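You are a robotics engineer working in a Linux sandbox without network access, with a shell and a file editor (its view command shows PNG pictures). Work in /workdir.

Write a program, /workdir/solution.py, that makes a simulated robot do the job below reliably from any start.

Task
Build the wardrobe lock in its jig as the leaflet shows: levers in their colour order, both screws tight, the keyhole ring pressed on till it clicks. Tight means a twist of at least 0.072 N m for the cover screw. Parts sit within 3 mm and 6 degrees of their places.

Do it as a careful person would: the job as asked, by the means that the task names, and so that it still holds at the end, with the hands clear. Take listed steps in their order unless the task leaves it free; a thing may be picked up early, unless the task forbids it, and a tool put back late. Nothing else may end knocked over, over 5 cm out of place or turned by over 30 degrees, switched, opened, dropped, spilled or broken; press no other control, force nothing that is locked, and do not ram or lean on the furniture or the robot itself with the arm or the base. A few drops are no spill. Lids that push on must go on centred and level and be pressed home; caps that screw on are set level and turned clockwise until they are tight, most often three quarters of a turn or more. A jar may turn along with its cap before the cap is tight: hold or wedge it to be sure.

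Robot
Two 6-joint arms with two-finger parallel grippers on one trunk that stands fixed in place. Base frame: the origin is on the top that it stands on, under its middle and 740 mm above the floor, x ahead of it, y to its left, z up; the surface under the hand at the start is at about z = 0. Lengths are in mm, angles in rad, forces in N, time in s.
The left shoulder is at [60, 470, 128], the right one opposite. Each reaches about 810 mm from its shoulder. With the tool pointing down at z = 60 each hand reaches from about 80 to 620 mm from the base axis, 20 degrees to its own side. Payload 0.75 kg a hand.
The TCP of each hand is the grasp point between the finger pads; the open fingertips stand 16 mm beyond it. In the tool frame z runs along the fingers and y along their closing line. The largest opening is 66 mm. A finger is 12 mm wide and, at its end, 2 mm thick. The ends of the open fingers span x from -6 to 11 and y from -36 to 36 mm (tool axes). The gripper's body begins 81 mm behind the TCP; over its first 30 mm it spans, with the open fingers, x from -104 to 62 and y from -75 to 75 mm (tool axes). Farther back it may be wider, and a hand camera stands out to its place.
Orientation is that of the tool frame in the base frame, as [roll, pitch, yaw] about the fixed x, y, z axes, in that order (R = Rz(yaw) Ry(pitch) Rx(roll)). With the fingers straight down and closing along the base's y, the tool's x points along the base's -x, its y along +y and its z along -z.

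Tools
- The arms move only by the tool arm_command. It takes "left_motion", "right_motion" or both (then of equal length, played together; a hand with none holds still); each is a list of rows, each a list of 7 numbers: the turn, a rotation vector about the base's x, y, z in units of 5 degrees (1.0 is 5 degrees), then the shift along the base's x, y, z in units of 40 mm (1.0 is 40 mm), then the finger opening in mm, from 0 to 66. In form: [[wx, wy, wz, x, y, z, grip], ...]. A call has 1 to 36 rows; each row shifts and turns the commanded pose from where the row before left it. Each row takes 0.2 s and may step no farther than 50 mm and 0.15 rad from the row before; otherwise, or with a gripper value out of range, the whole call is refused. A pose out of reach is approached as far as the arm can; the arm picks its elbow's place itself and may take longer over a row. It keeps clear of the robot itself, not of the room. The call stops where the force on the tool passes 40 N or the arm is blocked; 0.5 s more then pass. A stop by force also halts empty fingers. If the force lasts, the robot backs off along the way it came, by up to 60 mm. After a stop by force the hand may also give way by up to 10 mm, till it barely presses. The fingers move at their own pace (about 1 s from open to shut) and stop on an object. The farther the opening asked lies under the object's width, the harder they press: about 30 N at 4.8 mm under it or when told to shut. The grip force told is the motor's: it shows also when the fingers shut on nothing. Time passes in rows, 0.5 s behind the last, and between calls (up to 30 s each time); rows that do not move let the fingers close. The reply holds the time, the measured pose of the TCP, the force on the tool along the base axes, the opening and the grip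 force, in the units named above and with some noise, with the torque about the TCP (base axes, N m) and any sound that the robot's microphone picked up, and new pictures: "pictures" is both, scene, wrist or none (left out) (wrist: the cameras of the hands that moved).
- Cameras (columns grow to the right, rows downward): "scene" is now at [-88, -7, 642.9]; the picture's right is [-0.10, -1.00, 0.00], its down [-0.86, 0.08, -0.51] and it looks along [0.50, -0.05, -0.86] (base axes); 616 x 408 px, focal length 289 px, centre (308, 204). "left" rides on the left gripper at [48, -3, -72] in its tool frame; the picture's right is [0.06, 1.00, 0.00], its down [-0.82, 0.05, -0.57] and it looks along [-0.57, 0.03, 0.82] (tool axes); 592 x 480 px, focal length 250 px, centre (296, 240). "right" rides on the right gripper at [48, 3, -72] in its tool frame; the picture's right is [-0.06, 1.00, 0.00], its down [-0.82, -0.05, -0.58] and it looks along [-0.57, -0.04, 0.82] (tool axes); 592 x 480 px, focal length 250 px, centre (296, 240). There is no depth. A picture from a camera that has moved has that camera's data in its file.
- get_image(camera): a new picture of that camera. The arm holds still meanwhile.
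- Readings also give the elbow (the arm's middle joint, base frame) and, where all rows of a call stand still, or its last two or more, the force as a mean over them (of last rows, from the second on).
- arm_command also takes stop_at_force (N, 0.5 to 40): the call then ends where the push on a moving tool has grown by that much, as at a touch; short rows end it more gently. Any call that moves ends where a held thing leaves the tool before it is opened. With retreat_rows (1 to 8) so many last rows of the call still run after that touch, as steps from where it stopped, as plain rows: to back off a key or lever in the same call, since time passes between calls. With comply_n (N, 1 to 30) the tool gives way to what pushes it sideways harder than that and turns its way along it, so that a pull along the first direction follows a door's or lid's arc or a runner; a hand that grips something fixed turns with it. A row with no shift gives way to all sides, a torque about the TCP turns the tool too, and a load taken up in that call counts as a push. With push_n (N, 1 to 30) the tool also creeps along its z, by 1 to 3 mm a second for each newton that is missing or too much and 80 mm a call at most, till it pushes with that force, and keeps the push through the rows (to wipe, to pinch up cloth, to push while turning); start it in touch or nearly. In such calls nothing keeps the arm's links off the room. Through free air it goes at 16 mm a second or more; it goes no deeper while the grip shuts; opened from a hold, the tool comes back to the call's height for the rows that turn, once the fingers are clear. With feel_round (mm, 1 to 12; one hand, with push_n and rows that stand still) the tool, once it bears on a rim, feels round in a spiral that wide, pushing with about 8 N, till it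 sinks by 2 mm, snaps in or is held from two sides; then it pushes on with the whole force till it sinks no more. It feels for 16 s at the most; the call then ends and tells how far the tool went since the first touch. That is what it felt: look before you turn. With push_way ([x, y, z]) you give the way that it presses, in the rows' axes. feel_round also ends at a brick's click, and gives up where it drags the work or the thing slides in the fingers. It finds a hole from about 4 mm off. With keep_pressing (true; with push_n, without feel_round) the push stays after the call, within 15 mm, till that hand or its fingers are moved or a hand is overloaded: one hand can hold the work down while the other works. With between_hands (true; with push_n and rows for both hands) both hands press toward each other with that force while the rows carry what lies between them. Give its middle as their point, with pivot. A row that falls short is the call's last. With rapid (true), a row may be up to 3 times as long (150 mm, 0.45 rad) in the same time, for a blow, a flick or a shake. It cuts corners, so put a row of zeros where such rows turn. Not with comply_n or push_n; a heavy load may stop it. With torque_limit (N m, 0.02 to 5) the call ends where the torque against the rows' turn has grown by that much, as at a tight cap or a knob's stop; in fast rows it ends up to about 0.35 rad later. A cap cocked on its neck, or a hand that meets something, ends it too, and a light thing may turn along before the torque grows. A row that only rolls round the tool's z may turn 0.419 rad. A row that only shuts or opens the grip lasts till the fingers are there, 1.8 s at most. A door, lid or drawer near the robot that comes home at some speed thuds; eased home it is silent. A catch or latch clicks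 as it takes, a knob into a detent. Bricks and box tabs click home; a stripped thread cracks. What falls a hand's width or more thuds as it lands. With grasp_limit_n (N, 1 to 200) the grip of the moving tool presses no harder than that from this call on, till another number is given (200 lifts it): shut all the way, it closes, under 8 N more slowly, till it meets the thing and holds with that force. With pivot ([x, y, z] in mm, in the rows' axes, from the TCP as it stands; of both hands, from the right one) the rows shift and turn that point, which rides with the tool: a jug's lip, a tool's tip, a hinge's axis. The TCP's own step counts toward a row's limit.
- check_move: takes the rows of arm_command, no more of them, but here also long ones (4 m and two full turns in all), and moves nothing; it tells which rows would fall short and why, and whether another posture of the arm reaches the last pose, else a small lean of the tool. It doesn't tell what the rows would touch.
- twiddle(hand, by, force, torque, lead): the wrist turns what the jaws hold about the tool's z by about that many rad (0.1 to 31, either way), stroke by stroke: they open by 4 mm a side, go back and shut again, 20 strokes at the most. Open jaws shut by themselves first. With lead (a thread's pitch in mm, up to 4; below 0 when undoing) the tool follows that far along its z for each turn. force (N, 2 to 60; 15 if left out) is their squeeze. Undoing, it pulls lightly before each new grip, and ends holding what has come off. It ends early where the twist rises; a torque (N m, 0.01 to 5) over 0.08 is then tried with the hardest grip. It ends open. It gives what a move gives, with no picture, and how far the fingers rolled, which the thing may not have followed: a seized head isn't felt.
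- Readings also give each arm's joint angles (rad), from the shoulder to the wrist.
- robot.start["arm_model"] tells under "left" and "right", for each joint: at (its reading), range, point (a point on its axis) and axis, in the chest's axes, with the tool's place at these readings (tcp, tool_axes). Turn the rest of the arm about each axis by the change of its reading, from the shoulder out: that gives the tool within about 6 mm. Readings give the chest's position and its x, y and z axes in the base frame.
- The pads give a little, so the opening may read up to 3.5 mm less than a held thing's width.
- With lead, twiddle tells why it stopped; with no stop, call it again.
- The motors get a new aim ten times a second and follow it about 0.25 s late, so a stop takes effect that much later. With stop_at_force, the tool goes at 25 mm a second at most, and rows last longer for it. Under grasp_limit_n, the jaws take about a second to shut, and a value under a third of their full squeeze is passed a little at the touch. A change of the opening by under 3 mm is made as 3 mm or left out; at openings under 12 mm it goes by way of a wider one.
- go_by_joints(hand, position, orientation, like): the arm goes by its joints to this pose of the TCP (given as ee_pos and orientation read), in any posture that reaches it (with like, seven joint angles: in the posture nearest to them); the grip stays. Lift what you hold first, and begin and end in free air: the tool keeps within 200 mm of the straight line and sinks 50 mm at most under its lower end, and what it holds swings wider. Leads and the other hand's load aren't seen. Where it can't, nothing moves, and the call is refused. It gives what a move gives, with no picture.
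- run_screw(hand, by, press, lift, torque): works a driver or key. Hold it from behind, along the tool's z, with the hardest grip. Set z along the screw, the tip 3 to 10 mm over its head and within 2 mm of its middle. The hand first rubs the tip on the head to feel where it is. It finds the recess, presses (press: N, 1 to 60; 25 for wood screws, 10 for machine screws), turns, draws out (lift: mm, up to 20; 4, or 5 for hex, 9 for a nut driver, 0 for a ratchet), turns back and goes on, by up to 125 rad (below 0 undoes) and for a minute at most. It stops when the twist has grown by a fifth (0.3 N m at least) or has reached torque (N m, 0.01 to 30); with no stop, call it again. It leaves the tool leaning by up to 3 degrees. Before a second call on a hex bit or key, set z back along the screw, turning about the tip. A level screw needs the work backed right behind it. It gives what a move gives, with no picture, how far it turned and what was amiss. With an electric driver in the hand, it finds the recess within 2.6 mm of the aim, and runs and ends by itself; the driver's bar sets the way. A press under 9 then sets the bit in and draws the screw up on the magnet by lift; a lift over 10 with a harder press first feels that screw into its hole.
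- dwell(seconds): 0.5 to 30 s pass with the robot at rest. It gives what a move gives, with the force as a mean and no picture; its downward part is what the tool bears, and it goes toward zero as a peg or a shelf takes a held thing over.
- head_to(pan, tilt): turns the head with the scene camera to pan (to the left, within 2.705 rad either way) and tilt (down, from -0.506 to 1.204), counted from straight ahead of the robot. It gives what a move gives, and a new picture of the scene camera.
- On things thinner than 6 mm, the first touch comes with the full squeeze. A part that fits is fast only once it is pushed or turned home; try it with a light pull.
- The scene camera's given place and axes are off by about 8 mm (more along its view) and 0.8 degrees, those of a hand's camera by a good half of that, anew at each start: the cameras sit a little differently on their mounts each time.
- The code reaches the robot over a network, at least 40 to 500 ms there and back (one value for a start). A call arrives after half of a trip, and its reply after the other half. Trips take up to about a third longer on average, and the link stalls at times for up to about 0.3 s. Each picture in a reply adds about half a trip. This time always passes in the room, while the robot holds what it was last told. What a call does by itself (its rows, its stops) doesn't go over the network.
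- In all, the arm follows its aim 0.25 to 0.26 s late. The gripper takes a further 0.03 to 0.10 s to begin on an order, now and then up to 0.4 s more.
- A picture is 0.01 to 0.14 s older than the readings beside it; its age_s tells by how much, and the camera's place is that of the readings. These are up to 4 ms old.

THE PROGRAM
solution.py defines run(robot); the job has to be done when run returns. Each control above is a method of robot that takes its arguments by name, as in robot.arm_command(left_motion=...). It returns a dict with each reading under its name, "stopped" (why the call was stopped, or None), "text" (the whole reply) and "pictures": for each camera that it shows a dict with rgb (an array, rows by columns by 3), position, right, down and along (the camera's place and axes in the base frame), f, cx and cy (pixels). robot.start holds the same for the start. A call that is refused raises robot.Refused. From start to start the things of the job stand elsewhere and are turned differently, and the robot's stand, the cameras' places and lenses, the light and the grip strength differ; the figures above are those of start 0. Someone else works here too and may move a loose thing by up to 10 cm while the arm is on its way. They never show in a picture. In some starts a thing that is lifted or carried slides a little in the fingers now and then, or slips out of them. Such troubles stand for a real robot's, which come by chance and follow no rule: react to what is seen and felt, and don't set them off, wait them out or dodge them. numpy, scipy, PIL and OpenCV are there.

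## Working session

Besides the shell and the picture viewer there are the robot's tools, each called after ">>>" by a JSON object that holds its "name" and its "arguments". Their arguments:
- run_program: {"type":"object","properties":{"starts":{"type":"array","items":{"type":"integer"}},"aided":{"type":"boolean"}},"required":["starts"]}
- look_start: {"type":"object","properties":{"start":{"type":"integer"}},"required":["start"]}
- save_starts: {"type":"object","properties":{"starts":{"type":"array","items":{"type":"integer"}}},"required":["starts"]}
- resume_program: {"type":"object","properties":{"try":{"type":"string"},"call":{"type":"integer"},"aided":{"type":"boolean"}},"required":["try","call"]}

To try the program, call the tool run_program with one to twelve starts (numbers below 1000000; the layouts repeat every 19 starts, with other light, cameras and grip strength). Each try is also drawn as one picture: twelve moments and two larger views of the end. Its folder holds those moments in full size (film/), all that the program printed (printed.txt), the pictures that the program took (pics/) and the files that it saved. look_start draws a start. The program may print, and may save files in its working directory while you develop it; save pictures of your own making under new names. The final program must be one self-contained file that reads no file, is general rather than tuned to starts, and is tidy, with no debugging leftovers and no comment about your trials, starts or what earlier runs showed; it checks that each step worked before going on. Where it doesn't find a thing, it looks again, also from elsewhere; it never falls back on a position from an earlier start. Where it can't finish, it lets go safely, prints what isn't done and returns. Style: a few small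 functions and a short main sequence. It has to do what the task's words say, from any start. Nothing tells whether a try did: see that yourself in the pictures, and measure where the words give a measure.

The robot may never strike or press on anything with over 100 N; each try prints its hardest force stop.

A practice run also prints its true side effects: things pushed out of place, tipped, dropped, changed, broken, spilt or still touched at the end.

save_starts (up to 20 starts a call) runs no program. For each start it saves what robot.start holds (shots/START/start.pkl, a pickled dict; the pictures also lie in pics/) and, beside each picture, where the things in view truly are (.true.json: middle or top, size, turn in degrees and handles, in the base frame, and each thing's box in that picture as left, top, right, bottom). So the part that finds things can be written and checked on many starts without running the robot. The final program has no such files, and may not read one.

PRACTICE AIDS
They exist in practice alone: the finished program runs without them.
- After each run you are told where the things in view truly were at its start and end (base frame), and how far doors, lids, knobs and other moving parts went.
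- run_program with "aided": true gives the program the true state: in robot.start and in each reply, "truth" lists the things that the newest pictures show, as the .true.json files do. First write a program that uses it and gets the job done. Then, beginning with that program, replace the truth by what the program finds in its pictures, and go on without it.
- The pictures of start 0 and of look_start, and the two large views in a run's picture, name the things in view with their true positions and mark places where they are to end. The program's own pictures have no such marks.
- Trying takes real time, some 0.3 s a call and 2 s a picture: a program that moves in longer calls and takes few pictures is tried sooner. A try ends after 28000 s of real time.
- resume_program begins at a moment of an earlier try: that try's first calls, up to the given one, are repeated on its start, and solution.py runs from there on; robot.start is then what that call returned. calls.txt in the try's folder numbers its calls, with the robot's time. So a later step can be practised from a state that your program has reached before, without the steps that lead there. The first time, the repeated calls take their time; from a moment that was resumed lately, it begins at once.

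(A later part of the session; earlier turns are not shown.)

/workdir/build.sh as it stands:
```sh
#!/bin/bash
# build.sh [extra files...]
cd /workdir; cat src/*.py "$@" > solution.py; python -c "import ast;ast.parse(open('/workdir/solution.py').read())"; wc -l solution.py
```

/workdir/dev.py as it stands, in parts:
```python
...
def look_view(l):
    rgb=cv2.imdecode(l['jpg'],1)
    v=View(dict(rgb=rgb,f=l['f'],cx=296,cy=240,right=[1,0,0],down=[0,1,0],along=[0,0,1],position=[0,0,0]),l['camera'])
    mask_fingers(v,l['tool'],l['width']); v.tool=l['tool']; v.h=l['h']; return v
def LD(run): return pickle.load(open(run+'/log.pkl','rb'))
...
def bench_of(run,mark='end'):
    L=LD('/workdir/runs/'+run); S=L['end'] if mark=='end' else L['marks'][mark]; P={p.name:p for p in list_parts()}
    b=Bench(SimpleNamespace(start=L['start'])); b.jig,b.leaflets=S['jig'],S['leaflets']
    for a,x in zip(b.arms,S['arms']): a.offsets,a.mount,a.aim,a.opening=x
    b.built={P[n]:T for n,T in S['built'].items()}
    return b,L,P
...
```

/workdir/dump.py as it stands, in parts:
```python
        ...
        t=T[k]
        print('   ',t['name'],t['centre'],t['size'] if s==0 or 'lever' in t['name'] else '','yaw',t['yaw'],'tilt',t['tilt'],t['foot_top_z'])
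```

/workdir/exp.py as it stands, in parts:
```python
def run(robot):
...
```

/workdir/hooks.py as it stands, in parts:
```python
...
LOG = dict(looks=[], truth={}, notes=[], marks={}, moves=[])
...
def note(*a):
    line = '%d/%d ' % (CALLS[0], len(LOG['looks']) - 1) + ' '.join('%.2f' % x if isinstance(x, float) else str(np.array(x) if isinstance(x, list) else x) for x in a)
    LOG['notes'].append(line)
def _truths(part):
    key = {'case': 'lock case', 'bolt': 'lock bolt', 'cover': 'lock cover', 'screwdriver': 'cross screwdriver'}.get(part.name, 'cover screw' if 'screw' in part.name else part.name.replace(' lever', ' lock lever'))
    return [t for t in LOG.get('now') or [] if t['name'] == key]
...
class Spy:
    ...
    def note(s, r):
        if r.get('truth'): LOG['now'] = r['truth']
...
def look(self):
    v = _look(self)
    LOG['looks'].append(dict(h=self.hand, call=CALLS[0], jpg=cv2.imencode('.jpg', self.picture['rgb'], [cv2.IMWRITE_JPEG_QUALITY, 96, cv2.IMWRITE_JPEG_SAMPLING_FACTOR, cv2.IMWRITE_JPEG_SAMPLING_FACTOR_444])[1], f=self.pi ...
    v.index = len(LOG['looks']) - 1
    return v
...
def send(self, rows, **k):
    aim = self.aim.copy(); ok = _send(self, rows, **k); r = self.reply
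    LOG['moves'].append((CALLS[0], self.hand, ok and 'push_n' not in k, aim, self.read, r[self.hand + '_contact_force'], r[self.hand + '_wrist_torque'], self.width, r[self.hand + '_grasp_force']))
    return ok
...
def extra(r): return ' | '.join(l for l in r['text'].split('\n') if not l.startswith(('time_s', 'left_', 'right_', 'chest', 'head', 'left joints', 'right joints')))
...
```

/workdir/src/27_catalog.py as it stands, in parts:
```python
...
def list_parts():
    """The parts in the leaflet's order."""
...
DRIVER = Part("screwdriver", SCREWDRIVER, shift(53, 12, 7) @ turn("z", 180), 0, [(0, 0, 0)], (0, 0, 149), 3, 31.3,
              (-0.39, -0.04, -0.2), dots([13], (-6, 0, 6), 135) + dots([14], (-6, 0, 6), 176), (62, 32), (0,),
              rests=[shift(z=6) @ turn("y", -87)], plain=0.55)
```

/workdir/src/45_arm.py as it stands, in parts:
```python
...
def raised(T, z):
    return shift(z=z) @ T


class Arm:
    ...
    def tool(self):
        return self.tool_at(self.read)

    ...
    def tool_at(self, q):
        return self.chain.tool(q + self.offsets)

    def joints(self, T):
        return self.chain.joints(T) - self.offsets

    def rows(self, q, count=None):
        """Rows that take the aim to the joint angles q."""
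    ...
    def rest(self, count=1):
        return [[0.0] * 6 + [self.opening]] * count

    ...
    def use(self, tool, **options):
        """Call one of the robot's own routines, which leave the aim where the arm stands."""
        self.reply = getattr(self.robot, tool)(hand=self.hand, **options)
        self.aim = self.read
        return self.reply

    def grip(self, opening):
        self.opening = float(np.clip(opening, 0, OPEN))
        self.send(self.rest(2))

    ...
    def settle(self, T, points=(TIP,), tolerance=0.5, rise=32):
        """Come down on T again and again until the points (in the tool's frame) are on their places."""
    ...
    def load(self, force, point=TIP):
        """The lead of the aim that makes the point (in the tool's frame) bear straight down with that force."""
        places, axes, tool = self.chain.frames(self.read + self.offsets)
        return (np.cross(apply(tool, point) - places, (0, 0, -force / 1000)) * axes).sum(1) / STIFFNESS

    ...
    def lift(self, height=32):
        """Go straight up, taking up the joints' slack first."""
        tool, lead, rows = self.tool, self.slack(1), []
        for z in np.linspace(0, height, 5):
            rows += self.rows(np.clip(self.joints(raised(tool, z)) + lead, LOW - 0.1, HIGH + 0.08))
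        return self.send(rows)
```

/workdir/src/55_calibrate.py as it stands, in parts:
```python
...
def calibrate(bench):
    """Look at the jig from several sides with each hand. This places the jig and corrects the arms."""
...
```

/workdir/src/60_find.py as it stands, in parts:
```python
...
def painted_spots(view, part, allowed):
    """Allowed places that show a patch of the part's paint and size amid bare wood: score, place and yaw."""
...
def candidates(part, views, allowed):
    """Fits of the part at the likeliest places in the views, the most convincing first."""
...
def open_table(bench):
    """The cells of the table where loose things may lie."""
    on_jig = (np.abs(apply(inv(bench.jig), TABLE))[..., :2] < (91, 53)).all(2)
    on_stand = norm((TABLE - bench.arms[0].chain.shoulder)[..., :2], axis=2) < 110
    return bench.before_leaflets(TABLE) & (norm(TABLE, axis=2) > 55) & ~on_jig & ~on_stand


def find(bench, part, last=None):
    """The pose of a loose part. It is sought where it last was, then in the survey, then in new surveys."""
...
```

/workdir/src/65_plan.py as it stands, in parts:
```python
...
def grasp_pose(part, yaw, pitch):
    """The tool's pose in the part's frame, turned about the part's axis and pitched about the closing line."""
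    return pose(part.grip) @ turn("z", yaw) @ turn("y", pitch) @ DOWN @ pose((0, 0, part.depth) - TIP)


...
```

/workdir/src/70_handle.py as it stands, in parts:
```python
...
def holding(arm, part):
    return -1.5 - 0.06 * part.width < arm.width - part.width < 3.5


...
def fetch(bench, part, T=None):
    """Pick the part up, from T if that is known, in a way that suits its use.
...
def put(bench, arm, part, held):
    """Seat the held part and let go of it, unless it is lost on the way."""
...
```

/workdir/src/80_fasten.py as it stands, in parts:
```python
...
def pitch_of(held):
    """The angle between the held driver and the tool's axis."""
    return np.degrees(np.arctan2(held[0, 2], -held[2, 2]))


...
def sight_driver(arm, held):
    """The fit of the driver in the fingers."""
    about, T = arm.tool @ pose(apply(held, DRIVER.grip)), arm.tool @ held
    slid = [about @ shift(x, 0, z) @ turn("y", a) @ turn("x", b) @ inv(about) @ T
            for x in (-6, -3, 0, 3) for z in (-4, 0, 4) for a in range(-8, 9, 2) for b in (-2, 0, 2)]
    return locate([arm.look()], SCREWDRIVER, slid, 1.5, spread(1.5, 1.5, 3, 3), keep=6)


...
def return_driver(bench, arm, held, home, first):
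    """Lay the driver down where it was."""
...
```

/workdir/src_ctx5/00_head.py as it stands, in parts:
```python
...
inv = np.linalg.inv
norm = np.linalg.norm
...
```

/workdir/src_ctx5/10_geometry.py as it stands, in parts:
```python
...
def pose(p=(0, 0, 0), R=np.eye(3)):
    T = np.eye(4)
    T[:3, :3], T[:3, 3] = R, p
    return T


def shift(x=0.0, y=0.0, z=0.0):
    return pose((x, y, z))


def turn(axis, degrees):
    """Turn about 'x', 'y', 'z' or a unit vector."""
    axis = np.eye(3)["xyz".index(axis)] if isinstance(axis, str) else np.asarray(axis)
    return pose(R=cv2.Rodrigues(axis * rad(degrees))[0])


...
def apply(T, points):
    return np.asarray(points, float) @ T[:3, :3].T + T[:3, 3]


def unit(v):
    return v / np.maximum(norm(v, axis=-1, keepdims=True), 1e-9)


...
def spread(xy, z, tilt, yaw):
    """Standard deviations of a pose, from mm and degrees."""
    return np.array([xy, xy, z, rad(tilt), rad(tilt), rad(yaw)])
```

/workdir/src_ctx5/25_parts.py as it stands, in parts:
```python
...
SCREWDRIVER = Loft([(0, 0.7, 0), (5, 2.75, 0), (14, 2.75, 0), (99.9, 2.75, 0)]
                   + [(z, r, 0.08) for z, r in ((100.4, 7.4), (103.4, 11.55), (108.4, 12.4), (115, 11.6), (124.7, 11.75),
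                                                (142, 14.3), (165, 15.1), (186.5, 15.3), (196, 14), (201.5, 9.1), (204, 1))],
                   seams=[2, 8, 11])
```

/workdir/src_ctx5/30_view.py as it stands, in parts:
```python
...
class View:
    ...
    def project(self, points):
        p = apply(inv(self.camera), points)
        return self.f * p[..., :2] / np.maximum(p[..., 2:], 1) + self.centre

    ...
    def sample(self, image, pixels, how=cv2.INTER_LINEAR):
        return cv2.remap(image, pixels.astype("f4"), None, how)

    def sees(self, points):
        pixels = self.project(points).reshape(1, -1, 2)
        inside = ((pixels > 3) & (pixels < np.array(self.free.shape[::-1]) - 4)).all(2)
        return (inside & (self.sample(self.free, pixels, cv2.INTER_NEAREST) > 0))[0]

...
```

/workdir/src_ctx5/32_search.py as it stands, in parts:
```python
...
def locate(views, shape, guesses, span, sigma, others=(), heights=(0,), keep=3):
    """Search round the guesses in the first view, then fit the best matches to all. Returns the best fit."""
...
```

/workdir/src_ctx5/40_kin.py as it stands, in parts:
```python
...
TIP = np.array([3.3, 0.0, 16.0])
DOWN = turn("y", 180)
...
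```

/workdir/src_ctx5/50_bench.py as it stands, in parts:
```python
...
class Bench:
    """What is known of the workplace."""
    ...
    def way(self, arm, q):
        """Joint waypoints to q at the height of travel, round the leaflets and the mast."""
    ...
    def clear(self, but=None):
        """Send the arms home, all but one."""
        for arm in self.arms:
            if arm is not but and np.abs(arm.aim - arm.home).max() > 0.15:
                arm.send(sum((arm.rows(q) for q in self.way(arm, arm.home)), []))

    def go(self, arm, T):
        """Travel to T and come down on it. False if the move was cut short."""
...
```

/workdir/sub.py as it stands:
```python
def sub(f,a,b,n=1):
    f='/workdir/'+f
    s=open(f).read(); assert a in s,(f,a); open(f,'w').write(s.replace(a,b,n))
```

View /workdir/v/a.png

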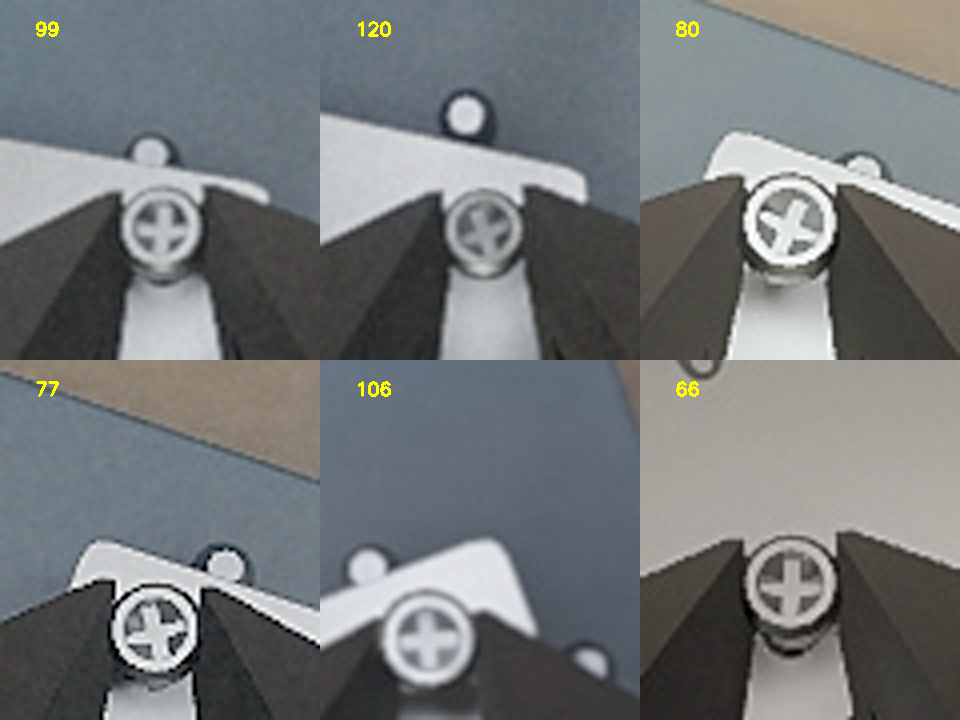

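```bash
cd /workdir && cat > t.py <<'E'
from dev import *
np.set_printoptions(precision=1)
for r,ids in (('3',[78,99,120]),('15',[72,80]),('4',[65,77]),('12',[75,106]),('9',[66]),('2',[61])):
    b,L,P=bench_of('040_start'+r)
    for i in ids:
        l=L['looks'][i]; arm=b.arms[l['h']=='left']
        s=[(t['centre'],t['yaw'],t['tilt']) for t in l['truth'] if t['name']=='cover screw' and t['centre'][2]>41 or t['name']=='lock cover']
        mv=[m for m in L['moves'] if l['call']-1<=m[0]<=l['call']+2]
        tips=[apply(arm.tool_at(m[4]),TIP) for m in mv]; aims=[apply(arm.tool_at(m[3]),TIP) for m in mv]
        print(r,i,str(s).replace('.0',''),'toolx',unit(l['tool'][:2,0]),'lag',aims[0]-tips[0],'d1',tips[1]-tips[0],'lag',aims[1]-tips[1],'d2',tips[2]-tips[1])
E
python t.py
```

```text
3 78 [([253, -29, 34], -91, 0), ([235, 10, 52], 135, 1)] toolx [ 0.9 -0.5] lag [0.2 1.6 1.5] d1 [ 0.5  2.4 -7.2] lag [-0.2 -0.6  1.2] d2 [-0.7 -1.4 -2.6]
3 99 [([252, -29, 34], -89, 0), ([234, -70, 46], 97, 4)] toolx [ 0.2 -1. ] lag [-0.  -0.2  0.8] d1 [ 0.2  0.  -6.3] lag [ 0.3  0.2 -1.4] d2 [ 0.4 -3.1 -3.4]
3 120 [([253, -29, 34], -90, 0), ([234, -70, 48], -58, 13)] toolx [ 0.3 -1. ] lag [-0.4 -0.1 -0.5] d1 [-0.1  0.1 -5.6] lag [-0.3 -0.  -4.1] d2 [ 2.4 -5.  -5.3]
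15 72 [([253, 20, 34], -89, 0), ([235, 60, 48], 16, 1)] toolx [-0.9  0.5] lag [-0.  -0.2 -0.2] d1 [-0.  -0.2 -4.7] lag [-0.1 -0.2 -4.7] d2 [ 0.3  2.1 -4.9]
15 80 [([253, 21, 34], -90, 0), ([236, -20, 48], -4, 0)] toolx [-1.  -0.3] lag [-0.1  0.2 -1. ] d1 [ 0.1  0.3 -6.1] lag [-0.1  0.1 -3.9] d2 [-2.2 -3.4 -4.4]
4 65 [([204, 20, 34], -90, 0), ([185, 61, 49], -83, 1)] toolx [0.2 1. ] lag [-0.   0.3 -1.2] d1 [-0.   0.3 -7. ] lag [ 0.1 -0.  -3.2] d2 [-0.3  0.9 -2.3]
4 77 [([203, 21, 34], -90, 0), ([186, -20, 47], 33, 5)] toolx [-1.  -0.3] lag [ 0.1 -0.2 -0.1] d1 [-0.2  0.8 -6.7] lag [ 0.1 -0.9 -2.8] d2 [ 0.3 -1.3 -3.5]
12 75 [([303, -79, 34], -91, 0), ([285, -38, 46], 32, 0)] toolx [-0.7 -0.7] lag [-0.1 -0.1  0.1] d1 [-0.8 -0.4 -9.4] lag [0.8 0.5 0.2] d2 [-0.2  0.3  0.2]
12 106 [([303, -79, 34], -88, 0), ([286, -119, 51], 167, 9)] toolx [-0.3 -1. ] lag [-0.3 -0.  -0.7] d1 [ 0.  -0.9 -8.5] lag [ 0.2  0.1 -1.9] d2 [-0.3 -0.4 -1.3]
9 66 [([254, -31, 34], -90, 0), ([235, 10, 46], 145, 0)] toolx [ 0.9 -0.5] lag [ 0.2 -0.   0.1] d1 [-0.   0.8 -9.5] lag [ 0.2 -0.6  0.7] d2 [-0.1  0.4 -0. ]
2 61 [([253, -79, 34], -90, 0), ([235, -38, 50], 119, 2)] toolx [ 0.7 -0.7] lag [ 0.4 -0.2 -1.7] d1 [ 0.1 -0.4 -6.4] lag [ 0.2  0.2 -4.7] d2 [-0.5  0.4 -7.1]
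```

```bash
cd /workdir && for r in 020 021 022; do echo == $r; grep -v "settle\|inspect\|hover" runs/${r}_start4/notes.txt | cut -c1-130 | head -24; done
```

```text
== 020
448/11 found 0.71 [290.3 117.    2.2] [-0.9  0.4  0.3]
448/11  plan left 1.90 40.00
454/12  grip 0.34 7.80 [-1.3 -1.2 -0. ]
455/12 ==== done taken
457/13  held 0.66 26 [-0.2  0.  -0.   0.  -0.1 -0. ]
457/13  miss [ 1.5  1.6 14.6]
465/14  held 0.62 25 [-0.1 -0.   0.  -0.  -0.  -0. ]
465/14  miss [ 0.5 -0.2  7.7]
476/15  held 0.60 27 [-0.3  0.2 -0.2 -0.  -0.   0. ]
476/15  miss [ 0.4 -0.5  8.7]
484/16  held 0.67 26 [ 0.4 -0.1  0.3  0.1 -0.  -0. ]
484/16  miss [0.3 0.9 8.3]
488/16  lower 0 1.67 [2.  0.6] [  2.8 -14.5  17.7]
493/17 seated 0.55 0.55 [-2.   0.6 -0.1  0.   0.1  0. ] [([360, 75, 4], -166, 79), ([185, 63, 39], -117, 28)]
493/17 ==== done put
== 021
493/9 yaw 90 [1.3 0.4 1.7 0.  1.1 1.2]
495/10 lock [ 0.4 -0.4  0.4 -0.1  0.3  1.4] [ 0.2 -0.4  0.9 -0.   0.2 -0. ]
498/10 left -0.28 [-0.2 -0.8  0.3]
== 022
493/9 yaw 90 [1.3 0.4 1.7 0.  1.1 1.2]
495/10 lock [ 0.3 -0.4  0.2 -0.2  0.3  1.4] [ 0.  -0.4  0.7 -0.   0.1 -0.1]
503/10 left -0.15 [-0.2 -0.3  0.2]
504/11 [([185, 64, 38], -169, 63)]
506/11 width 0.00 [-2.   0.  -2.5]
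507/12 [([187, 61, 38], -168, 63)]
507/12 ==== done gripped
508/12    !! twiddle the jaws are shut, and hold nothing []
508/12 time_s: 1301.2
left_ee_pos: [187.3, 63.6, 61.0]
left_orientation: [3.131, -0.043, 3.107]
left_contact_force: [0.5, 1.1, 1.5]
left_mean force: [0.41, 0.94, 1.38]
left_wrist_torque: [0.35, 0.02, -0.04]
left_width: 0.0
left_grasp_force: 24.8
left_joint angles: [1.25, 0.354, 0.0, 1.658, 0.042, 1.155, 1.196]
left_elbow: [110.0, 318.0, 389.0]
right_ee_pos: [385.3, -420.9, 221.9]
right_orientation: [-3.136, -0.035, 3.142]
right_contact_force: [10.8, 2.4, 2.3]
right_mean force: [11.07, 2.42, 2.02]
right_wrist_torque: [-0.09, -0.23, 0.01]
right_width: 66.0
```

```bash
cd /workdir && grep -h "inspect screwdriver" runs/040_*/notes.txt | cut -c1-70 | paste -sd'|'; cat > tdriver.py <<'E'
from dev import *
from multiprocessing import Pool
cv2.setNumThreads(1)
def one(run):
    b,L,P=bench_of(run,'survey'); t=[t for t in L['start']['truth'] if 'driver' in t['name']][0]
    D=shift(*t['centre'][:2],6)@turn('z',t['yaw'])@shift(103.3)@turn('y',-87); s=''
    for mark in ('survey','keyhole ring'):
        views=[look_view(L['looks'][i]) for i in L['marks'][mark]['views']]
        allowed=open_table(b); t0=time.time()
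        spots=sorted(((*spot,view) for view in views for spot in painted_spots(view,DRIVER,allowed)),key=lambda s:-s[0])
        m=apply(D,DRIVER.middle)
        c=[f for f,_ in zip(candidates(DRIVER,views,allowed),range(3))]
        s+=run[-2:]+' '+''.join('A' if norm((x[1]-m)[:2])<25 else '-' for x in spots[:40])+' '+' '.join('%.0f/%.0f:%.0f'%(100*f.belief,100*f.score,norm((f.T-D)[:3,3])) for f in c)+' %.0fs '%(time.time()-t0)
        for v in views:
            p=apply(D,DRIVER.patch)
            if v.sees(p).all() and norm(v.eye-p[0])<380:
                f=locate([v],SCREWDRIVER,[D],14,spread(4,4,3,3)); p=apply(f.T,DRIVER.patch)
                s+=' %s'%(np.median(v.sample(v.contrast,v.project(p[None]))[0],0)); break
        s+='\n'
    return s
if __name__=='__main__':
  with Pool(2) as p: print(''.join(p.map(one,['040_start%d'%n for n in (2,3,4,9,12,15)])))
E
export OMP_NUM_THREADS=1 OPENBLAS_NUM_THREADS=1; python tdriver.py; grep -h "inspect" runs/040_*/notes.txt | grep -v screw | cut -c1-70 | sed 's/inspect//' | paste -sd'|' | sed 's/  */ /g'
```

```text
386/109 inspect screwdriver 0.79 0.63 [-6.9 -2.5 -5.5]|347/83 inspect screwdriver 0.78 0.68 [ 0.3 -0.7 -3.1]|323/90 inspect screwdriver 0.72 0.66 [-3.6  1.7 -3.1]|709/244 inspect screwdriver 0.67 0.58 [-0.8 -1.5 -5.2]|345/80 inspect screwdriver 0.73 0.24 [-66.6  49.6  -1.6]|349/82 inspect screwdriver 0.46 0.22 [-172.7  283.3   -2.4]|376/93 inspect screwdriver 0.78 0.52 [ 1.2 -0.6 -3.7]|380/95 inspect screwdriver 0.49 0.29 [-368.   261.2   -4.5]|380/95 inspect screwdriver 0.43 0.00 [-182.5 -190.4  114.3]|412/109 inspect screwdriver 0.70 0.54 [ 1.  -0.9 -3.9]|416/111 inspect screwdriver 0.43 0.17 [-169.1  283.3   -4.5]|420/113 inspect screwdriver 0.42 0.23 [-160.6  272.    -1.7]|424/115 inspect screwdriver 0.42 0.18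 [-145.1  237.    -4.1]|462/131 inspect screwdriver 0.79 0.63 [ 1.3 -1.  -3.3]|296/76 inspect screwdriver 0.75 0.68 [-0.2 -1.1 -5.4]
t2 --A------------------------------------- 64/64:7 42/42:325 36/36:468 14s  [-0.38 -0.04 -0.08]
t2 -A-----------------------------A-------- 72/72:8 39/39:443 37/39:703 13s  [-0.33 -0.04 -0.08]
t3 ------------------A-----------------A--- 68/68:7 38/38:503 37/37:402 18s  [-0.45 -0.03 -0.15]
t3 -------------------A-------------------A 60/60:7 41/41:305 36/36:517 16s  [-0.39 -0.05 -0.24]
t4 ------------------------A----A---------- 70/70:4 44/44:438 36/39:584 18s  [-0.36 -0.03 -0.11]
t4 ---------------------------AA----------- 73/73:3 47/47:442 45/46:444 20s  [-0.37 -0.03 -0.17]
t9 --------A-------AAA-----------------A--- 76/76:3 76/76:5 76/76:5 12s  [-0.36 -0.06 -0.07]
t9 ----A-----A------------A-A-------------A 74/74:5 74/74:6 79/79:3 12s  [-0.41 -0.06 -0.18]
12 ------A---A------A---------------------- 76/76:9 75/75:9 65/65:10 14s  [-0.41 -0.05 -0.29]
12 AAA-----A------------------------------- 80/80:12 80/80:12 66/69:8 15s  [-0.42 -0.05 -0.26]
15 -A--A----------------------------------- 74/74:4 81/81:3 44/44:560 18s  [-0.31 -0.02 -0.15]
15 ---A------------------A----------------- 78/78:3 76/76:3 45/45:440 16s  [-0.31 -0.02 -0.18]

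59/22 case 0.43 0.30 [359.1 300. -1.2]|64/24 case 0.44 0.17 [330.1 293.9 -7.2]|93/36 case 0.76 0.64 [-3. -1.2 -0.5]|120/42 key barrel 0.70 0.63 [-3.6 -0.5 -1. ]|147/48 cover 0.92 0.86 [-3.2 -3.3 -0.7]|208/66 keyhole ring 0.73 0.65 [ 0.3 -4.1 0.2]|63/23 case 0.88 0.78 [ 3.8 -0.9 0.7]|95/30 key barrel 0.79 0.74 [4.2 0.3 0.2]|143/39 cover 0.90 0.88 [ 3.2 -1.3 0.4]|190/54 keyhole ring 0.75 0.74 [4.1 0.3 0.1]|61/23 case 0.75 0.79 [-3.2 2.4 0. ]|82/29 key barrel 0.80 0.73 [-2.6 3.5 0.2]|108/35 cover 0.96 0.91 [-2.6 2.8 -0.1]|162/51 keyhole ring 0.74 0.70 [-5.9 3.2 -0. ]|66/23 case 0.77 0.75 [ 1.2 0. -0.1]|90/29 key barrel 0.74 0.08 [31.1 7. -0.1]|94/31 key barrel 0.47 0.30 [-32.4 70.8 0.2]|122/43 key barrel 0.75 0.73 [ 0.5 0.3 -0.3]|147/49 cover 0.87 0.89 [ 1.8 -0.2 -1.1]|195/64 keyhole ring 0.77 0.66 [ 0.6 -0.5 -0.5]|67/24 case 0.86 0.83 [2.8 0.7 0.4]|95/30 key barrel 0.77 0.80 [2.9 0.3 0.5]|132/37 cover 0.95 0.84 [ 3.2 -0.2 0.1]|206/56 keyhole ring 0.83 0.69 [3.2 0.2 0.8]|63/23 case 0.84 0.75 [ 2.5 -0.3 -0.9]|85/29 key barrel 0.81 0.78 [ 2.6 -2.1 -1.3]|117/35 cover 0.93 0.88 [ 2.2 -1.5 -1.2]|179/52 keyhole ring 0.74 0.69 [ 4.6 -1. 1.4]
```

```bash
cd /workdir && cp exp.py exp_reduced.py && python - <<'E'
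from sub import sub
sub('src/70_handle.py','return -1.5 - 0.06 * part.width < arm.width - part.width < 3.5','return -min(4, 0.2 * part.width) < arm.width - part.width < 3.5')
E
cat > exp.py <<'E'


def run(robot):
    bench = Bench(robot); LOG['bench'] = bench
    parts = list_parts(); arm = bench.arms[0]
    t = [t for t in robot.start['truth'] if 'driver' in t['name']][0]
    n = {336: 4, 378: 3, 334: 15, 436: 9, 337: 16, 353: 7}[int(t['centre'][0])]
    bench.clear()
    if n in (9, 7):
        arm.grip(0); rng = np.random.default_rng(n); out = LOG['K'] = []
        spot = np.array([250, -65, 12.]); way = unit((spot - arm.chain.shoulder) * (1, 1, 0)); bearing = np.degrees(np.arctan2(way[1], way[0]))
        def rec(tag): out.append((tag, arm.aim.copy(), arm.read, arm.reply.get('right_mean force', arm.reply['right_contact_force']), arm.reply['right_wrist_torque']))
        for yaw, tilt in ((0, 0), (0, -40), (0, 30), (80, -40)):
            T = pose(spot) @ turn('z', bearing - yaw) @ turn('y', tilt) @ DOWN @ pose(-TIP)
            bench.go(arm, raised(T, 25)); arm.settle(raised(T, 14), tolerance=2)
            for z in range(12, -30, -3):
                ok = arm.send(arm.rows(arm.joints(raised(T, z))) + arm.rest(3)); rec((tilt, 'down', z))
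                if not ok or arm.tool[2, 3] - T[2, 3] - z > 16: break
            robot.dwell(seconds=6); arm.send(arm.rest(3)); rec((tilt, 'dwell', 0))
            T = raised(T, arm.tool[2, 3] - T[2, 3]); arm.lift(20)
            for scale in ((1, 1, 1, 1, 1, 1), (1, 1, 1, 2.5, 2.5, 1), (1, 1, 1, .4, .4, 1), (1, 1, 2, 1, 1, 1)):
                arm.settle(raised(T, 8), tolerance=2); arm.send(arm.rows(arm.joints(raised(T, -1)), 4) + arm.rest(3)); rec((tilt, scale, 0))
                q, lead = arm.read, arm.load(0.4) * scale
                for f in (4, 8, 14, 20):
                    ok = arm.send(arm.rows(q + f * lead, 3) + arm.rest(3))
                    if not ok: break
                    rec((tilt, scale, f))
                arm.send(arm.rows(q, 4)); arm.lift(20)
            arm.settle(raised(T, 8), tolerance=2); arm.send(arm.rows(arm.joints(raised(T, -1)), 4))
            if tilt == 0:
                for f in (5, 15, 25):
                    arm.send(arm.rest(15), push_n=f, push_way=[0, 0, -1], keep_pressing=True); rec((tilt, 'push', f)); note(extra(arm.reply))
            arm.use('go_by_joints', position=(np.array(arm.reply['right_ee_pos']) + (0, 0, 60)).tolist(), orientation=arm.reply['right_orientation'])
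        return
    calibrate(bench)
    c = [t for t in robot.start['truth'] if 'lock case' in t['name']][0]
    T = find(bench, parts[0], shift(*c['centre'][:2], 5) @ turn('z', c['yaw']))
    a, held, _ = fetch(bench, parts[0], T); put(bench, a, parts[0], held)
    D = shift(*t['centre'][:2], 6) @ turn('z', t['yaw']) @ shift(103.3) @ turn('y', -87)
    DRIVER.plain = 0.45
    def say(tag):
        arm.look(); d = _truths(DRIVER); note(tag, 'w %.1f' % arm.width, 'tool', apply(inv(corner) @ arm.tool, TIP), 'pitch %.1f' % np.degrees(np.arcsin(-(inv(corner) @ arm.tool)[0, 2])), *[x for t in d for x in (apply(inv(corner), t['centre']), t['yaw'], t['tilt'], t['foot_top_z'][0])])
    for G, depth, force in {4: ((149, 3, 12), (165, 3, 12), (178, 3, 12)), 3: ((149, 8, 12), (165, 8, 12), (178, 8, 12)), 15: ((149, 3, 7), (158, 5, 8), (170, 5, 20))}[n]:
        DRIVER.grip, DRIVER.depth = (0, 0, G), depth; note('#####', G, depth, force)
        arm, first, home = fetch(bench, DRIVER, find(bench, DRIVER, D)); pitch = pitch_of(first); D = home
        corner = bench.jig @ DRIVER.seat @ shift(z=6)
        poses = [corner @ turn("y", -lean) @ grasp_pose(DRIVER, 0, p) for lean, p in np.linspace((pitch - 38, pitch), (0, 1), 9)]
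        behind = pose(-10 * corner[:3, 0]) @ poses[0]
        bench.go(arm, raised(behind, 30)); arm.settle(raised(behind, -3), tolerance=2); say('start')
        for i in (0, 3, 6):
            arm.send(sum((arm.rows(arm.joints(T), 4) for T in poses[i:i + 3]), []), grasp_limit_n=force); say('swing')
        arm.send(arm.rest(5), grasp_limit_n=200); say('tight')
        arm.send(arm.rows(arm.joints(pose(12 * bench.jig[:3, 0]) @ raised(arm.tool, 4)), 2)); say('back')
        arm.lift(45); say('up')
        fit = sight_driver(arm, inv(grasp_pose(DRIVER, 0, 4))); held = inv(arm.tool) @ fit.T
        note(' upright', fit.score, fit.count, held[:3, 3], apply(held, DRIVER.grip))
        return_driver(bench, arm, held, home, first)
E
./build.sh exp.py hooks.py
```

```text
1602 solution.py
```

>>> {"name": "run_program", "arguments": {"starts": [3,4,15,9,7], "aided": true}}

```text
start 3: the program ran to its end; ended at 414 s after 159 calls; force stops 0; side effects: none; picture: runs/041_start3/film.png
truly, at the start (base frame, mm): lock case middle [214.0, -266.0, 27.0], turned 90.0 degrees; lock bolt middle [313.0, -239.0, 31.0], turned -90.0 degrees; guide sleeve middle [155.0, 87.0, 9.0], turned 66.0 degrees; key barrel middle [328.0, 73.0, 14.0], turned 80.0 degrees; red lock lever middle [352.0, 250.0, 23.0], turned -90.0 degrees; white lock lever middle [233.0, 178.0, 23.0], turned -93.0 degrees; blue lock lever middle [293.0, 250.0, 23.0], turned -89.0 degrees; purple lock lever middle [352.0, 158.0, 23.0], turned -90.0 degrees; green lock lever middle [230.0, 258.0, 23.0], turned -90.0 degrees; black lock lever middle [295.0, 169.0, 23.0], turned -89.0 degrees; lock cover middle [388.0, -247.0, 23.0], turned -90.0 degrees; cover screw middle [462.0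, -295.0, 4.0], turned -47.0 degrees; keyhole ring middle [442.0, -14.0, 4.0], turned 49.0 degrees; lock leaflet middle [582.0, -30.0, 133.0], turned -90.0 degrees; cross screwdriver middle [378.0, -397.0, 15.0], turned 26.0 degrees; new spring middle [243.0, 510.0, 20.0], turned -90.0 degrees
truly, at the end (base frame, mm): lock case middle [253.0, -29.0, 27.0], turned -89.0 degrees; lock bolt middle [313.0, -239.0, 31.0], turned -90.0 degrees; guide sleeve middle [155.0, 87.0, 9.0], turned 66.0 degrees; key barrel middle [328.0, 73.0, 14.0], turned 80.0 degrees; red lock lever middle [352.0, 250.0, 23.0], turned -90.0 degrees; white lock lever middle [233.0, 178.0, 23.0], turned -93.0 degrees; blue lock lever middle [293.0, 250.0, 23.0], turned -89.0 degrees; purple lock lever middle [352.0, 158.0, 23.0], turned -90.0 degrees; green lock lever middle [230.0, 258.0, 23.0], turned -90.0 degrees; black lock lever middle [295.0, 169.0, 23.0], turned -89.0 degrees; lock cover middle [388.0, -247.0, 23.0], turned -90.0 degrees; cover screw middle [462.0, -295.0, 4.0], turned -47.0 degrees; cover screw middle [89.0, -188.0, 4.0], turned -134.0 degrees; keyhole ring middle [442.0, -14.0, 4.0], turned 49.0 degrees; cross screwdriver middle [369.0, -397.0, 15.0], turned 24.0 degrees; new spring middle [243.0, 510.0, 20.0], turned -90.0 degrees
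cpu 28 looks 51 calls 159

start 4: the program ran to its end; ended at 491 s after 187 calls; force stops 0; side effects: none; picture: runs/041_start4/film.png
truly, at the start (base frame, mm): lock case middle [90.0, -142.0, 21.0], turned 14.0 degrees; lock bolt middle [227.0, -188.0, 21.0], turned -83.0 degrees; guide sleeve middle [73.0, 222.0, 9.0], turned 141.0 degrees; key barrel middle [276.0, -42.0, 14.0], turned 150.0 degrees; red lock lever middle [301.0, 308.0, 23.0], turned -90.0 degrees; white lock lever middle [182.0, 208.0, 23.0], turned -90.0 degrees; blue lock lever middle [240.0, 308.0, 23.0], turned -90.0 degrees; purple lock lever middle [301.0, 223.0, 23.0], turned -92.0 degrees; green lock lever middle [182.0, 302.0, 23.0], turned -86.0 degrees; black lock lever middle [241.0, 208.0, 23.0], turned -90.0 degrees; lock cover middle [338.0, -190.0, 23.0], turned -90.0 degrees; cover screw middle [360.0, 75.0, 4.0], turned -166.0 degrees; cover screw middle [282.0, 120.0, 4.0], turned -22.0 degrees; keyhole ring middle [280.0, 11.0, 4.0], turned -79.0 degrees; lock leaflet middle [503.0, 42.0, 133.0], turned -86.0 degrees; cross screwdriver middle [336.0, -294.0, 15.0], turned 3.0 degrees
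truly, at the end (base frame, mm): lock case middle [203.0, 21.0, 27.0], turned -89.0 degrees; lock bolt middle [227.0, -188.0, 21.0], turned -83.0 degrees; guide sleeve middle [73.0, 222.0, 9.0], turned 141.0 degrees; key barrel middle [276.0, -42.0, 14.0], turned 150.0 degrees; red lock lever middle [301.0, 308.0, 23.0], turned -90.0 degrees; white lock lever middle [182.0, 208.0, 23.0], turned -90.0 degrees; blue lock lever middle [240.0, 308.0, 23.0], turned -90.0 degrees; purple lock lever middle [301.0, 223.0, 23.0], turned -92.0 degrees; green lock lever middle [182.0, 302.0, 23.0], turned -86.0 degrees; black lock lever middle [241.0, 208.0, 23.0], turned -90.0 degrees; lock cover middle [338.0, -190.0, 23.0], turned -90.0 degrees; cover screw middle [360.0, 75.0, 4.0], turned -166.0 degrees; keyhole ring middle [280.0, 11.0, 4.0], turned -79.0 degrees; cross screwdriver middle [326.0, -294.0, 15.0], turned -2.0 degrees; new spring middle [193.0, 560.0, 20.0], turned -90.0 degrees; handle leaflet middle [532.0, 740.0, 133.0], turned -90.0 degrees
cpu 30 looks 53 calls 187

start 15: the program ran to its end; ended at 434 s after 178 calls; force stops 0; side effects: none; picture: runs/041_start15/film.png
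truly, at the start (base frame, mm): lock case middle [389.0, -1.0, 24.0], turned -133.0 degrees; lock bolt middle [275.0, -194.0, 21.0], turned -86.0 degrees; guide sleeve middle [452.0, 325.0, 9.0], turned -7.0 degrees; key barrel middle [158.0, -8.0, 14.0], turned -51.0 degrees; red lock lever middle [350.0, 291.0, 23.0], turned -89.0 degrees; white lock lever middle [232.0, 208.0, 23.0], turned -90.0 degrees; blue lock lever middle [290.0, 308.0, 23.0], turned -90.0 degrees; purple lock lever middle [334.0, 209.0, 13.0], turned -88.0 degrees; green lock lever middle [236.0, 293.0, 23.0], turned -90.0 degrees; black lock lever middle [290.0, 227.0, 23.0], turned -87.0 degrees; lock cover middle [388.0, -192.0, 23.0], turned -96.0 degrees; cover screw middle [432.0, 150.0, 4.0], turned 0.0 degrees; keyhole ring middle [181.0, 79.0, 4.0], turned 70.0 degrees; lock leaflet middle [575.0, -27.0, 133.0], turned -88.0 degrees; new spring middle [243.0, 560.0, 20.0], turned -90.0 degrees; cross screwdriver middle [334.0, -354.0, 15.0], turned -5.0 degrees
truly, at the end (base frame, mm): lock case middle [254.0, 21.0, 27.0], turned -90.0 degrees; lock bolt middle [275.0, -194.0, 21.0], turned -86.0 degrees; key barrel middle [158.0, -8.0, 14.0], turned -51.0 degrees; red lock lever middle [350.0, 291.0, 23.0], turned -89.0 degrees; white lock lever middle [232.0, 208.0, 23.0], turned -90.0 degrees; blue lock lever middle [290.0, 308.0, 23.0], turned -90.0 degrees; purple lock lever middle [334.0, 209.0, 13.0], turned -88.0 degrees; green lock lever middle [236.0, 293.0, 23.0], turned -90.0 degrees; black lock lever middle [290.0, 227.0, 23.0], turned -87.0 degrees; lock cover middle [388.0, -192.0, 23.0], turned -96.0 degrees; cover screw middle [79.0, 48.0, 4.0], turned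 57.0 degrees; keyhole ring middle [181.0, 79.0, 4.0], turned 70.0 degrees; cross screwdriver middle [325.0, -351.0, 15.0], turned -11.0 degrees; new spring middle [243.0, 560.0, 20.0], turned -90.0 degrees; bridge plate middle [283.0, 740.0, 92.0], turned -90.0 degrees; latch tongue middle [293.0, 740.0, 87.0], turned -90.0 degrees
cpu 27 looks 52 calls 178

start 9: the program ran to its end; ended at 393 s after 207 calls; force stops 9, the hardest at 51 N; side effects: none; picture: runs/041_start9/film.png
truly, at the start (base frame, mm): lock case middle [221.0, -225.0, 27.0], turned -83.0 degrees; lock bolt middle [313.0, -239.0, 31.0], turned -90.0 degrees; guide sleeve middle [431.0, 110.0, 9.0], turned -53.0 degrees; key barrel middle [455.0, -220.0, 14.0], turned -58.0 degrees; red lock lever middle [351.0, 258.0, 23.0], turned -90.0 degrees; white lock lever middle [232.0, 158.0, 23.0], turned -90.0 degrees; blue lock lever middle [293.0, 265.0, 23.0], turned -87.0 degrees; purple lock lever middle [355.0, 162.0, 23.0], turned -84.0 degrees; green lock lever middle [236.0, 260.0, 23.0], turned -89.0 degrees; black lock lever middle [292.0, 162.0, 23.0], turned -94.0 degrees; lock cover middle [388.0, -245.0, 23.0], turned -87.0 degrees; keyhole ring middle [390.0, 62.0, 13.0], turned -147.0 degrees; lock leaflet middle [582.0, -30.0, 133.0], turned -90.0 degrees; cross screwdriver middle [436.0, -352.0, 15.0], turned -2.0 degrees; new spring middle [243.0, 510.0, 20.0], turned -90.0 degrees
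truly, at the end (base frame, mm): lock case middle [221.0, -225.0, 27.0], turned -83.0 degrees; lock bolt middle [313.0, -239.0, 31.0], turned -90.0 degrees; guide sleeve middle [431.0, 110.0, 9.0], turned -53.0 degrees; key barrel middle [455.0, -220.0, 14.0], turned -58.0 degrees; red lock lever middle [351.0, 258.0, 23.0], turned -90.0 degrees; white lock lever middle [232.0, 158.0, 23.0], turned -90.0 degrees; blue lock lever middle [293.0, 265.0, 23.0], turned -87.0 degrees; purple lock lever middle [355.0, 162.0, 23.0], turned -84.0 degrees; green lock lever middle [236.0, 260.0, 23.0], turned -89.0 degrees; black lock lever middle [292.0, 162.0, 23.0], turned -94.0 degrees; lock cover middle [388.0, -245.0, 23.0], turned -87.0 degrees; cover screw middle [451.0, -9.0, 4.0], turned 87.0 degrees; keyhole ring middle [390.0, 62.0, 13.0], turned -147.0 degrees; new spring middle [243.0, 510.0, 20.0], turned -90.0 degrees; bridge plate middle [283.0, 690.0, 92.0], turned -90.0 degrees; latch tongue middle [293.0, 690.0, 87.0], turned -90.0 degrees
cpu 1 looks 0 calls 207

start 7: the program ran to its end; ended at 398 s after 207 calls; force stops 9, the hardest at 53 N; side effects: none; picture: runs/041_start7/film.png
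truly, at the start (base frame, mm): lock case middle [156.0, -214.0, 22.0], turned -3.0 degrees; lock bolt middle [313.0, -239.0, 31.0], turned -90.0 degrees; guide sleeve middle [103.0, -35.0, 9.0], turned 35.0 degrees; key barrel middle [165.0, 74.0, 14.0], turned -16.0 degrees; red lock lever middle [354.0, 255.0, 23.0], turned -85.0 degrees; white lock lever middle [231.0, 178.0, 23.0], turned -84.0 degrees; blue lock lever middle [296.0, 244.0, 23.0], turned -89.0 degrees; purple lock lever middle [352.0, 158.0, 23.0], turned -90.0 degrees; green lock lever middle [235.0, 265.0, 23.0], turned -94.0 degrees; black lock lever middle [291.0, 158.0, 23.0], turned -90.0 degrees; lock cover middle [391.0, -237.0, 23.0], turned -87.0 degrees; keyhole ring middle [444.0, -69.0, 4.0], turned 67.0 degrees; lock leaflet middle [582.0, -30.0, 133.0], turned -90.0 degrees; new spring middle [243.0, 510.0, 20.0], turned -90.0 degrees; cross screwdriver middle [353.0, -401.0, 15.0], turned 30.0 degrees
truly, at the end (base frame, mm): lock case middle [156.0, -214.0, 22.0], turned -3.0 degrees; lock bolt middle [313.0, -239.0, 31.0], turned -90.0 degrees; guide sleeve middle [103.0, -35.0, 9.0], turned 35.0 degrees; key barrel middle [165.0, 74.0, 14.0], turned -16.0 degrees; red lock lever middle [354.0, 255.0, 23.0], turned -85.0 degrees; white lock lever middle [231.0, 178.0, 23.0], turned -84.0 degrees; blue lock lever middle [296.0, 244.0, 23.0], turned -89.0 degrees; purple lock lever middle [352.0, 158.0, 23.0], turned -90.0 degrees; green lock lever middle [235.0, 265.0, 23.0], turned -94.0 degrees; black lock lever middle [291.0, 158.0, 23.0], turned -90.0 degrees; lock cover middle [391.0, -237.0, 23.0], turned -87.0 degrees; keyhole ring middle [444.0, -69.0, 4.0],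 turned 67.0 degrees; new spring middle [243.0, 510.0, 20.0], turned -90.0 degrees; lock leaflet middle [582.0, -30.0, 133.0], turned -90.0 degrees; cross screwdriver middle [353.0, -401.0, 15.0], turned 30.0 degrees; handle leaflet middle [581.0, 690.0, 133.0], turned -90.0 degrees
cpu 1 looks 0 calls 207
```

```bash
cd /workdir; for n in 3 4 15; do grep "####\|swing\|tight\| up \|upright" runs/041_start$n/notes.txt | cut -d' ' -f2- | awk '/####/{k=0} /swing/{k++; if(k<3) next} 1' | sed 's/  */ /g' | cut -c1-100; done; cat > t.py <<'E'
from dev import *
np.set_printoptions(precision=1)
L=LD('runs/041_start9'); b=Bench(SimpleNamespace(start=L['start'])); arm=b.arms[0]
last=None
for tag,aim,q,F,M in L['K']:
    tip=apply(arm.chain.tool(q),TIP)
    if tag[:2]!=last and tag[1]!='dwell': t0=tip
    last=tag[:2]
    if tag[0]==30: break
    if tag[1]=='down' and tag[2]%6: continue
    if tag[2]==4: continue
    print(str(tag).replace(' ',''),np.round((aim-q)*1000).astype(int)[[1,2,4]],tip-t0,np.round(F).astype(int))
E
python t.py | sed 's/  */ /g'
```

```text
##### 149 8 12
swing w 31.0 tool [ -3.8 0.2 130.7] pitch 2.6 [-0.6 2.4 89.2] 110.00 85 11.00
tight w 30.4 tool [ -3.6 0.1 130.6] pitch 2.4 [-0.6 2.4 89.2] 110.00 85 11.00
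up w 30.4 tool [-14.3 -0. 170. ] pitch 2.7 [ -7.6 2.5 130.2] 104.00 82 51.00
 upright 0.62 190 [-15.8 4.7 155. ] [6.6 0.1 7.8]
##### 165 8 12
swing w 31.6 tool [ -4.1 0.1 145.6] pitch 2.9 [ 5.4 0.5 92.2] 100.00 88 14.00
tight w 31.0 tool [ -2.8 -0.3 146.2] pitch 2.6 [ 6.4 0.5 92.2] 100.00 89 15.00
up w 31.0 tool [-14.5 -0.8 190.6] pitch 2.9 [ -5.5 -0.5 137.2] 103.00 88 59.00
 upright 0.63 233 [ -6.6 0.2 169.1] [-2.6 0. 4.1]
##### 178 8 12
swing w 31.6 tool [ -5.4 -0.5 164. ] pitch 2.2 [ 5.4 -0.5 97.2] 89.00 88 19.00
tight w 31.0 tool [ -4. -0.7 164.1] pitch 1.9 [ 5.4 -0.5 97.2] 90.00 88 19.00
up w 31.0 tool [-14.7 -1.5 205.6] pitch 2.3 [ -5.5 -0.5 139.2] 109.00 89 61.00
 upright 0.66 243 [ -5.1 -1. 182.3] [-3.6 0. 4.3]
##### 149 3 12
swing w 31.4 tool [ -3.8 1.4 132.9] pitch 3.3 [-4.5 7.1 89.9] 120.00 84 11.00
tight w 31.0 tool [ -2.7 1.2 133. ] pitch 3.0 [-3.5 7.1 89.9] 121.00 85 11.00
up w 31.0 tool [-16.5 2.6 174.9] pitch 3.8 [-13.5 8.1 132.9] 113.00 81 53.00
 upright 0.47 146 [-15.9 9.5 163.7] [ 8.2 1.6 16.9]
##### 165 3 12
swing w 31.6 tool [ -2.9 -0.6 150.9] pitch 2.9 [-0.5 2.1 90.9] 91.00 85 13.00
tight w 31.0 tool [ -2.6 -0.7 151. ] pitch 2.8 [-0.5 2.1 90.9] 91.00 85 13.00
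up w 31.0 tool [-11.1 -1.5 191.2] pitch 3.2 [ -6.5 1.1 132.9] 93.00 83 54.00
 upright 0.58 215 [-12.7 -1. 176.4] [ 6.1 -0. 12.5]
##### 178 3 12
swing w 31.4 tool [ -1.9 -1.1 158.8] pitch 3.4 [ 2.5 2.1 88.9] 106.00 87 11.00
tight w 31.1 tool [ -1.8 -1.1 158.9] pitch 3.4 [ 2.5 2.1 88.9] 107.00 87 11.00
up w 31.0 tool [ -9.7 -2.4 194.6] pitch 4.7 [ -3.5 2.1 124.9] 107.00 85 47.00
 upright 0.64 222 [-16.4 0.7 184.2] [ 2.9 -0.1 7.2]
##### 149 3 7
swing w 31.6 tool [ -2.1 -1.1 133.8] pitch 2.6 [-4.4 4.8 88.6] 113.00 83 10.00
tight w 31.3 tool [ -1.9 -1.1 133.8] pitch 2.6 [-4.4 4.8 88.6] 114.00 83 10.00
up w 31.3 tool [-13.4 -1.9 176.9] pitch 2.7 [-11.4 3.8 132.6] 106.00 79 54.00
 upright 0.23 219 [ -2.3 0.1 158.3] [7.2 0.6 9.6]
##### 158 5 8
swing w 32.0 tool [ -2.6 0.3 142.3] pitch 2.5 [ 1.6 2.8 92.6] 96.00 86 14.00
tight w 31.3 tool [ -1.8 0. 142.3] pitch 2.4 [ 0.6 2.8 92.6] 97.00 86 15.00
up w 31.3 tool [-12.7 -0.2 179.6] pitch 3.2 [ -7.4 2.8 129.6] 98.00 84 52.00
 upright 0.55 208 [-10.8 -0.6 163.7] [6.2 0. 6.6]
##### 170 5 20
swing w 31.3 tool [ -5.5 -0.8 159.7] pitch 2.5 [ 0.6 1.8 95.6] 94.00 85 18.00
tight w 30.9 tool [ -3.3 -1.5 159.5] pitch 2.0 [ 1.6 1.8 95.6] 94.00 86 18.00
up w 30.9 tool [-11.2 -1.8 189.7] pitch 4.1 [ -8.4 2.8 125.6] 118.00 88 48.00
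 upright 0.70 232 [ -4.9 1.2 178.3] [ 4.3 -0.1 8.5]
(0,'down',12) [-1 1 0] [0. 0. 0.] [0 2 5]
(0,'down',6) [ 0 -2 -1] [-0.2 -0.9 -6.3] [-1 1 5]
(0,'down',0) [ 3 0 -1] [ -0.1 -0.1 -10.5] [0 1 8]
(0,'down',-6) [ 16 1 -10] [ -0.2 -0.1 -10.5] [ 0 3 21]
(0,'down',-12) [ 27 5 -23] [ -0.2 -0.1 -10.5] [-3 -4 29]
(0,'dwell',0) [ 33 6 -30] [ -0.2 -0.1 -10.4] [-3 -5 34]
(0,(1,1,1,1,1,1),0) [ 2 1 -3] [0. 0. 0.] [0 2 9]
(0,(1,1,1,1,1,1),8) [19 8 2] [-0.1 0. -0. ] [ 2 5 18]
(0,(1,1,1,1,1,1),14) [34 14 4] [-0.2 0.1 -0. ] [ 2 7 27]
(0,(1,1,1,1,1,1),20) [47 22 3] [-0.2 0.1 -0. ] [ 5 12 37]
(0,(1,1,1,2.5,2.5,1),0) [ 3 -1 -2] [0. 0. 0.] [0 2 8]
(0,(1,1,1,2.5,2.5,1),8) [22 3 7] [-0. 0.1 -0. ] [ 3 9 21]
(0,(1,1,1,2.5,2.5,1),14) [37 9 8] [-0.1 0. 0.1] [ 2 6 26]
(0,(1,1,1,2.5,2.5,1),20) [50 17 6] [-0.1 0.1 0.1] [ 5 13 37]
(0,(1,1,1,0.4,0.4,1),0) [ 7 -7 4] [0. 0. 0.] [0 3 9]
(0,(1,1,1,0.4,0.4,1),8) [22 3 9] [-0. 0.1 0.1] [ 3 11 20]
(0,(1,1,1,0.4,0.4,1),14) [36 11 9] [-0.1 0.1 0.1] [ 2 5 24]
(0,(1,1,1,0.4,0.4,1),20) [53 13 17] [-0.2 0.2 0.1] [ 3 9 34]
(0,(1,1,2,1,1,1),0) [ 3 -2 0] [0. 0. 0.] [-1 1 8]
(0,(1,1,2,1,1,1),8) [24 10 13] [-0.1 0. 0.1] [ 5 11 19]
(0,(1,1,2,1,1,1),14) [41 21 20] [-0.2 0.1 0.1] [ 7 19 29]
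(0,'push',5) [ 1 2 -3] [0. 0. 0.] [-1 0 11]
(0,'push',15) [ 3 -3 3] [-0.1 0.1 -0. ] [-1 -1 19]
(0,'push',25) [ 7 -8 10] [-0.1 0. -0. ] [-3 -4 29]
(-40,'down',12) [0 1 0] [0. 0. 0.] [0 2 6]
(-40,'down',6) [-2 2 -2] [ 0.1 -0. -6.6] [-2 2 6]
(-40,'down',0) [ 8 2 -1] [ 0.1 0.1 -9. ] [-5 -3 12]
(-40,'down',-6) [24 3 13] [ 0.8 1.1 -8.6] [ -9 -10 21]
(-40,'down',-12) [39 -3 -3] [ 2.4 2.8 -7.6] [ -7 -18 30]
(-40,'dwell',0) [38 -2 -3] [ 2.2 3.1 -7.6] [ -7 -19 31]
(-40,(1,1,1,1,1,1),0) [ 36 12 -11] [0. 0. 0.] [0 1 6]
(-40,(1,1,1,1,1,1),8) [18 11 1] [-3. -7.8 -7.1] [ 4 5 -2]
(-40,(1,1,1,1,1,1),14) [32 16 13] [ -5.4 -13.5 -11.8] [ 7 13 -4]
(-40,(1,1,1,1,1,1),20) [46 29 39] [ -5.1 -13.7 -11.7] [12 24 -2]
(-40,(1,1,1,2.5,2.5,1),0) [33 1 1] [0. 0. 0.] [0 2 6]
(-40,(1,1,1,2.5,2.5,1),8) [25 11 40] [ -3.3 -12. -7.7] [11 21 -6]
(-40,(1,1,1,0.4,0.4,1),0) [30 3 -4] [0. 0. 0.] [-1 1 6]
(-40,(1,1,1,0.4,0.4,1),8) [18 2 4] [-0.7 -7.1 -5.9] [ 2 3 -1]
(-40,(1,1,1,0.4,0.4,1),14) [32 4 11] [ -1.8 -11.2 -9.2] [1 4 4]
(-40,(1,1,1,0.4,0.4,1),20) [46 15 20] [ -1.3 -11.3 -9. ] [ 4 12 7]
(-40,(1,1,2,1,1,1),0) [ 34 11 -12] [0. 0. 0.] [-1 1 6]
(-40,(1,1,2,1,1,1),8) [19 6 17] [ -5.5 -11.9 -11. ] [ 5 8 -4]
(-40,(1,1,2,1,1,1),14) [34 26 49] [ -5.3 -12.3 -10.6] [16 30 -3]
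```

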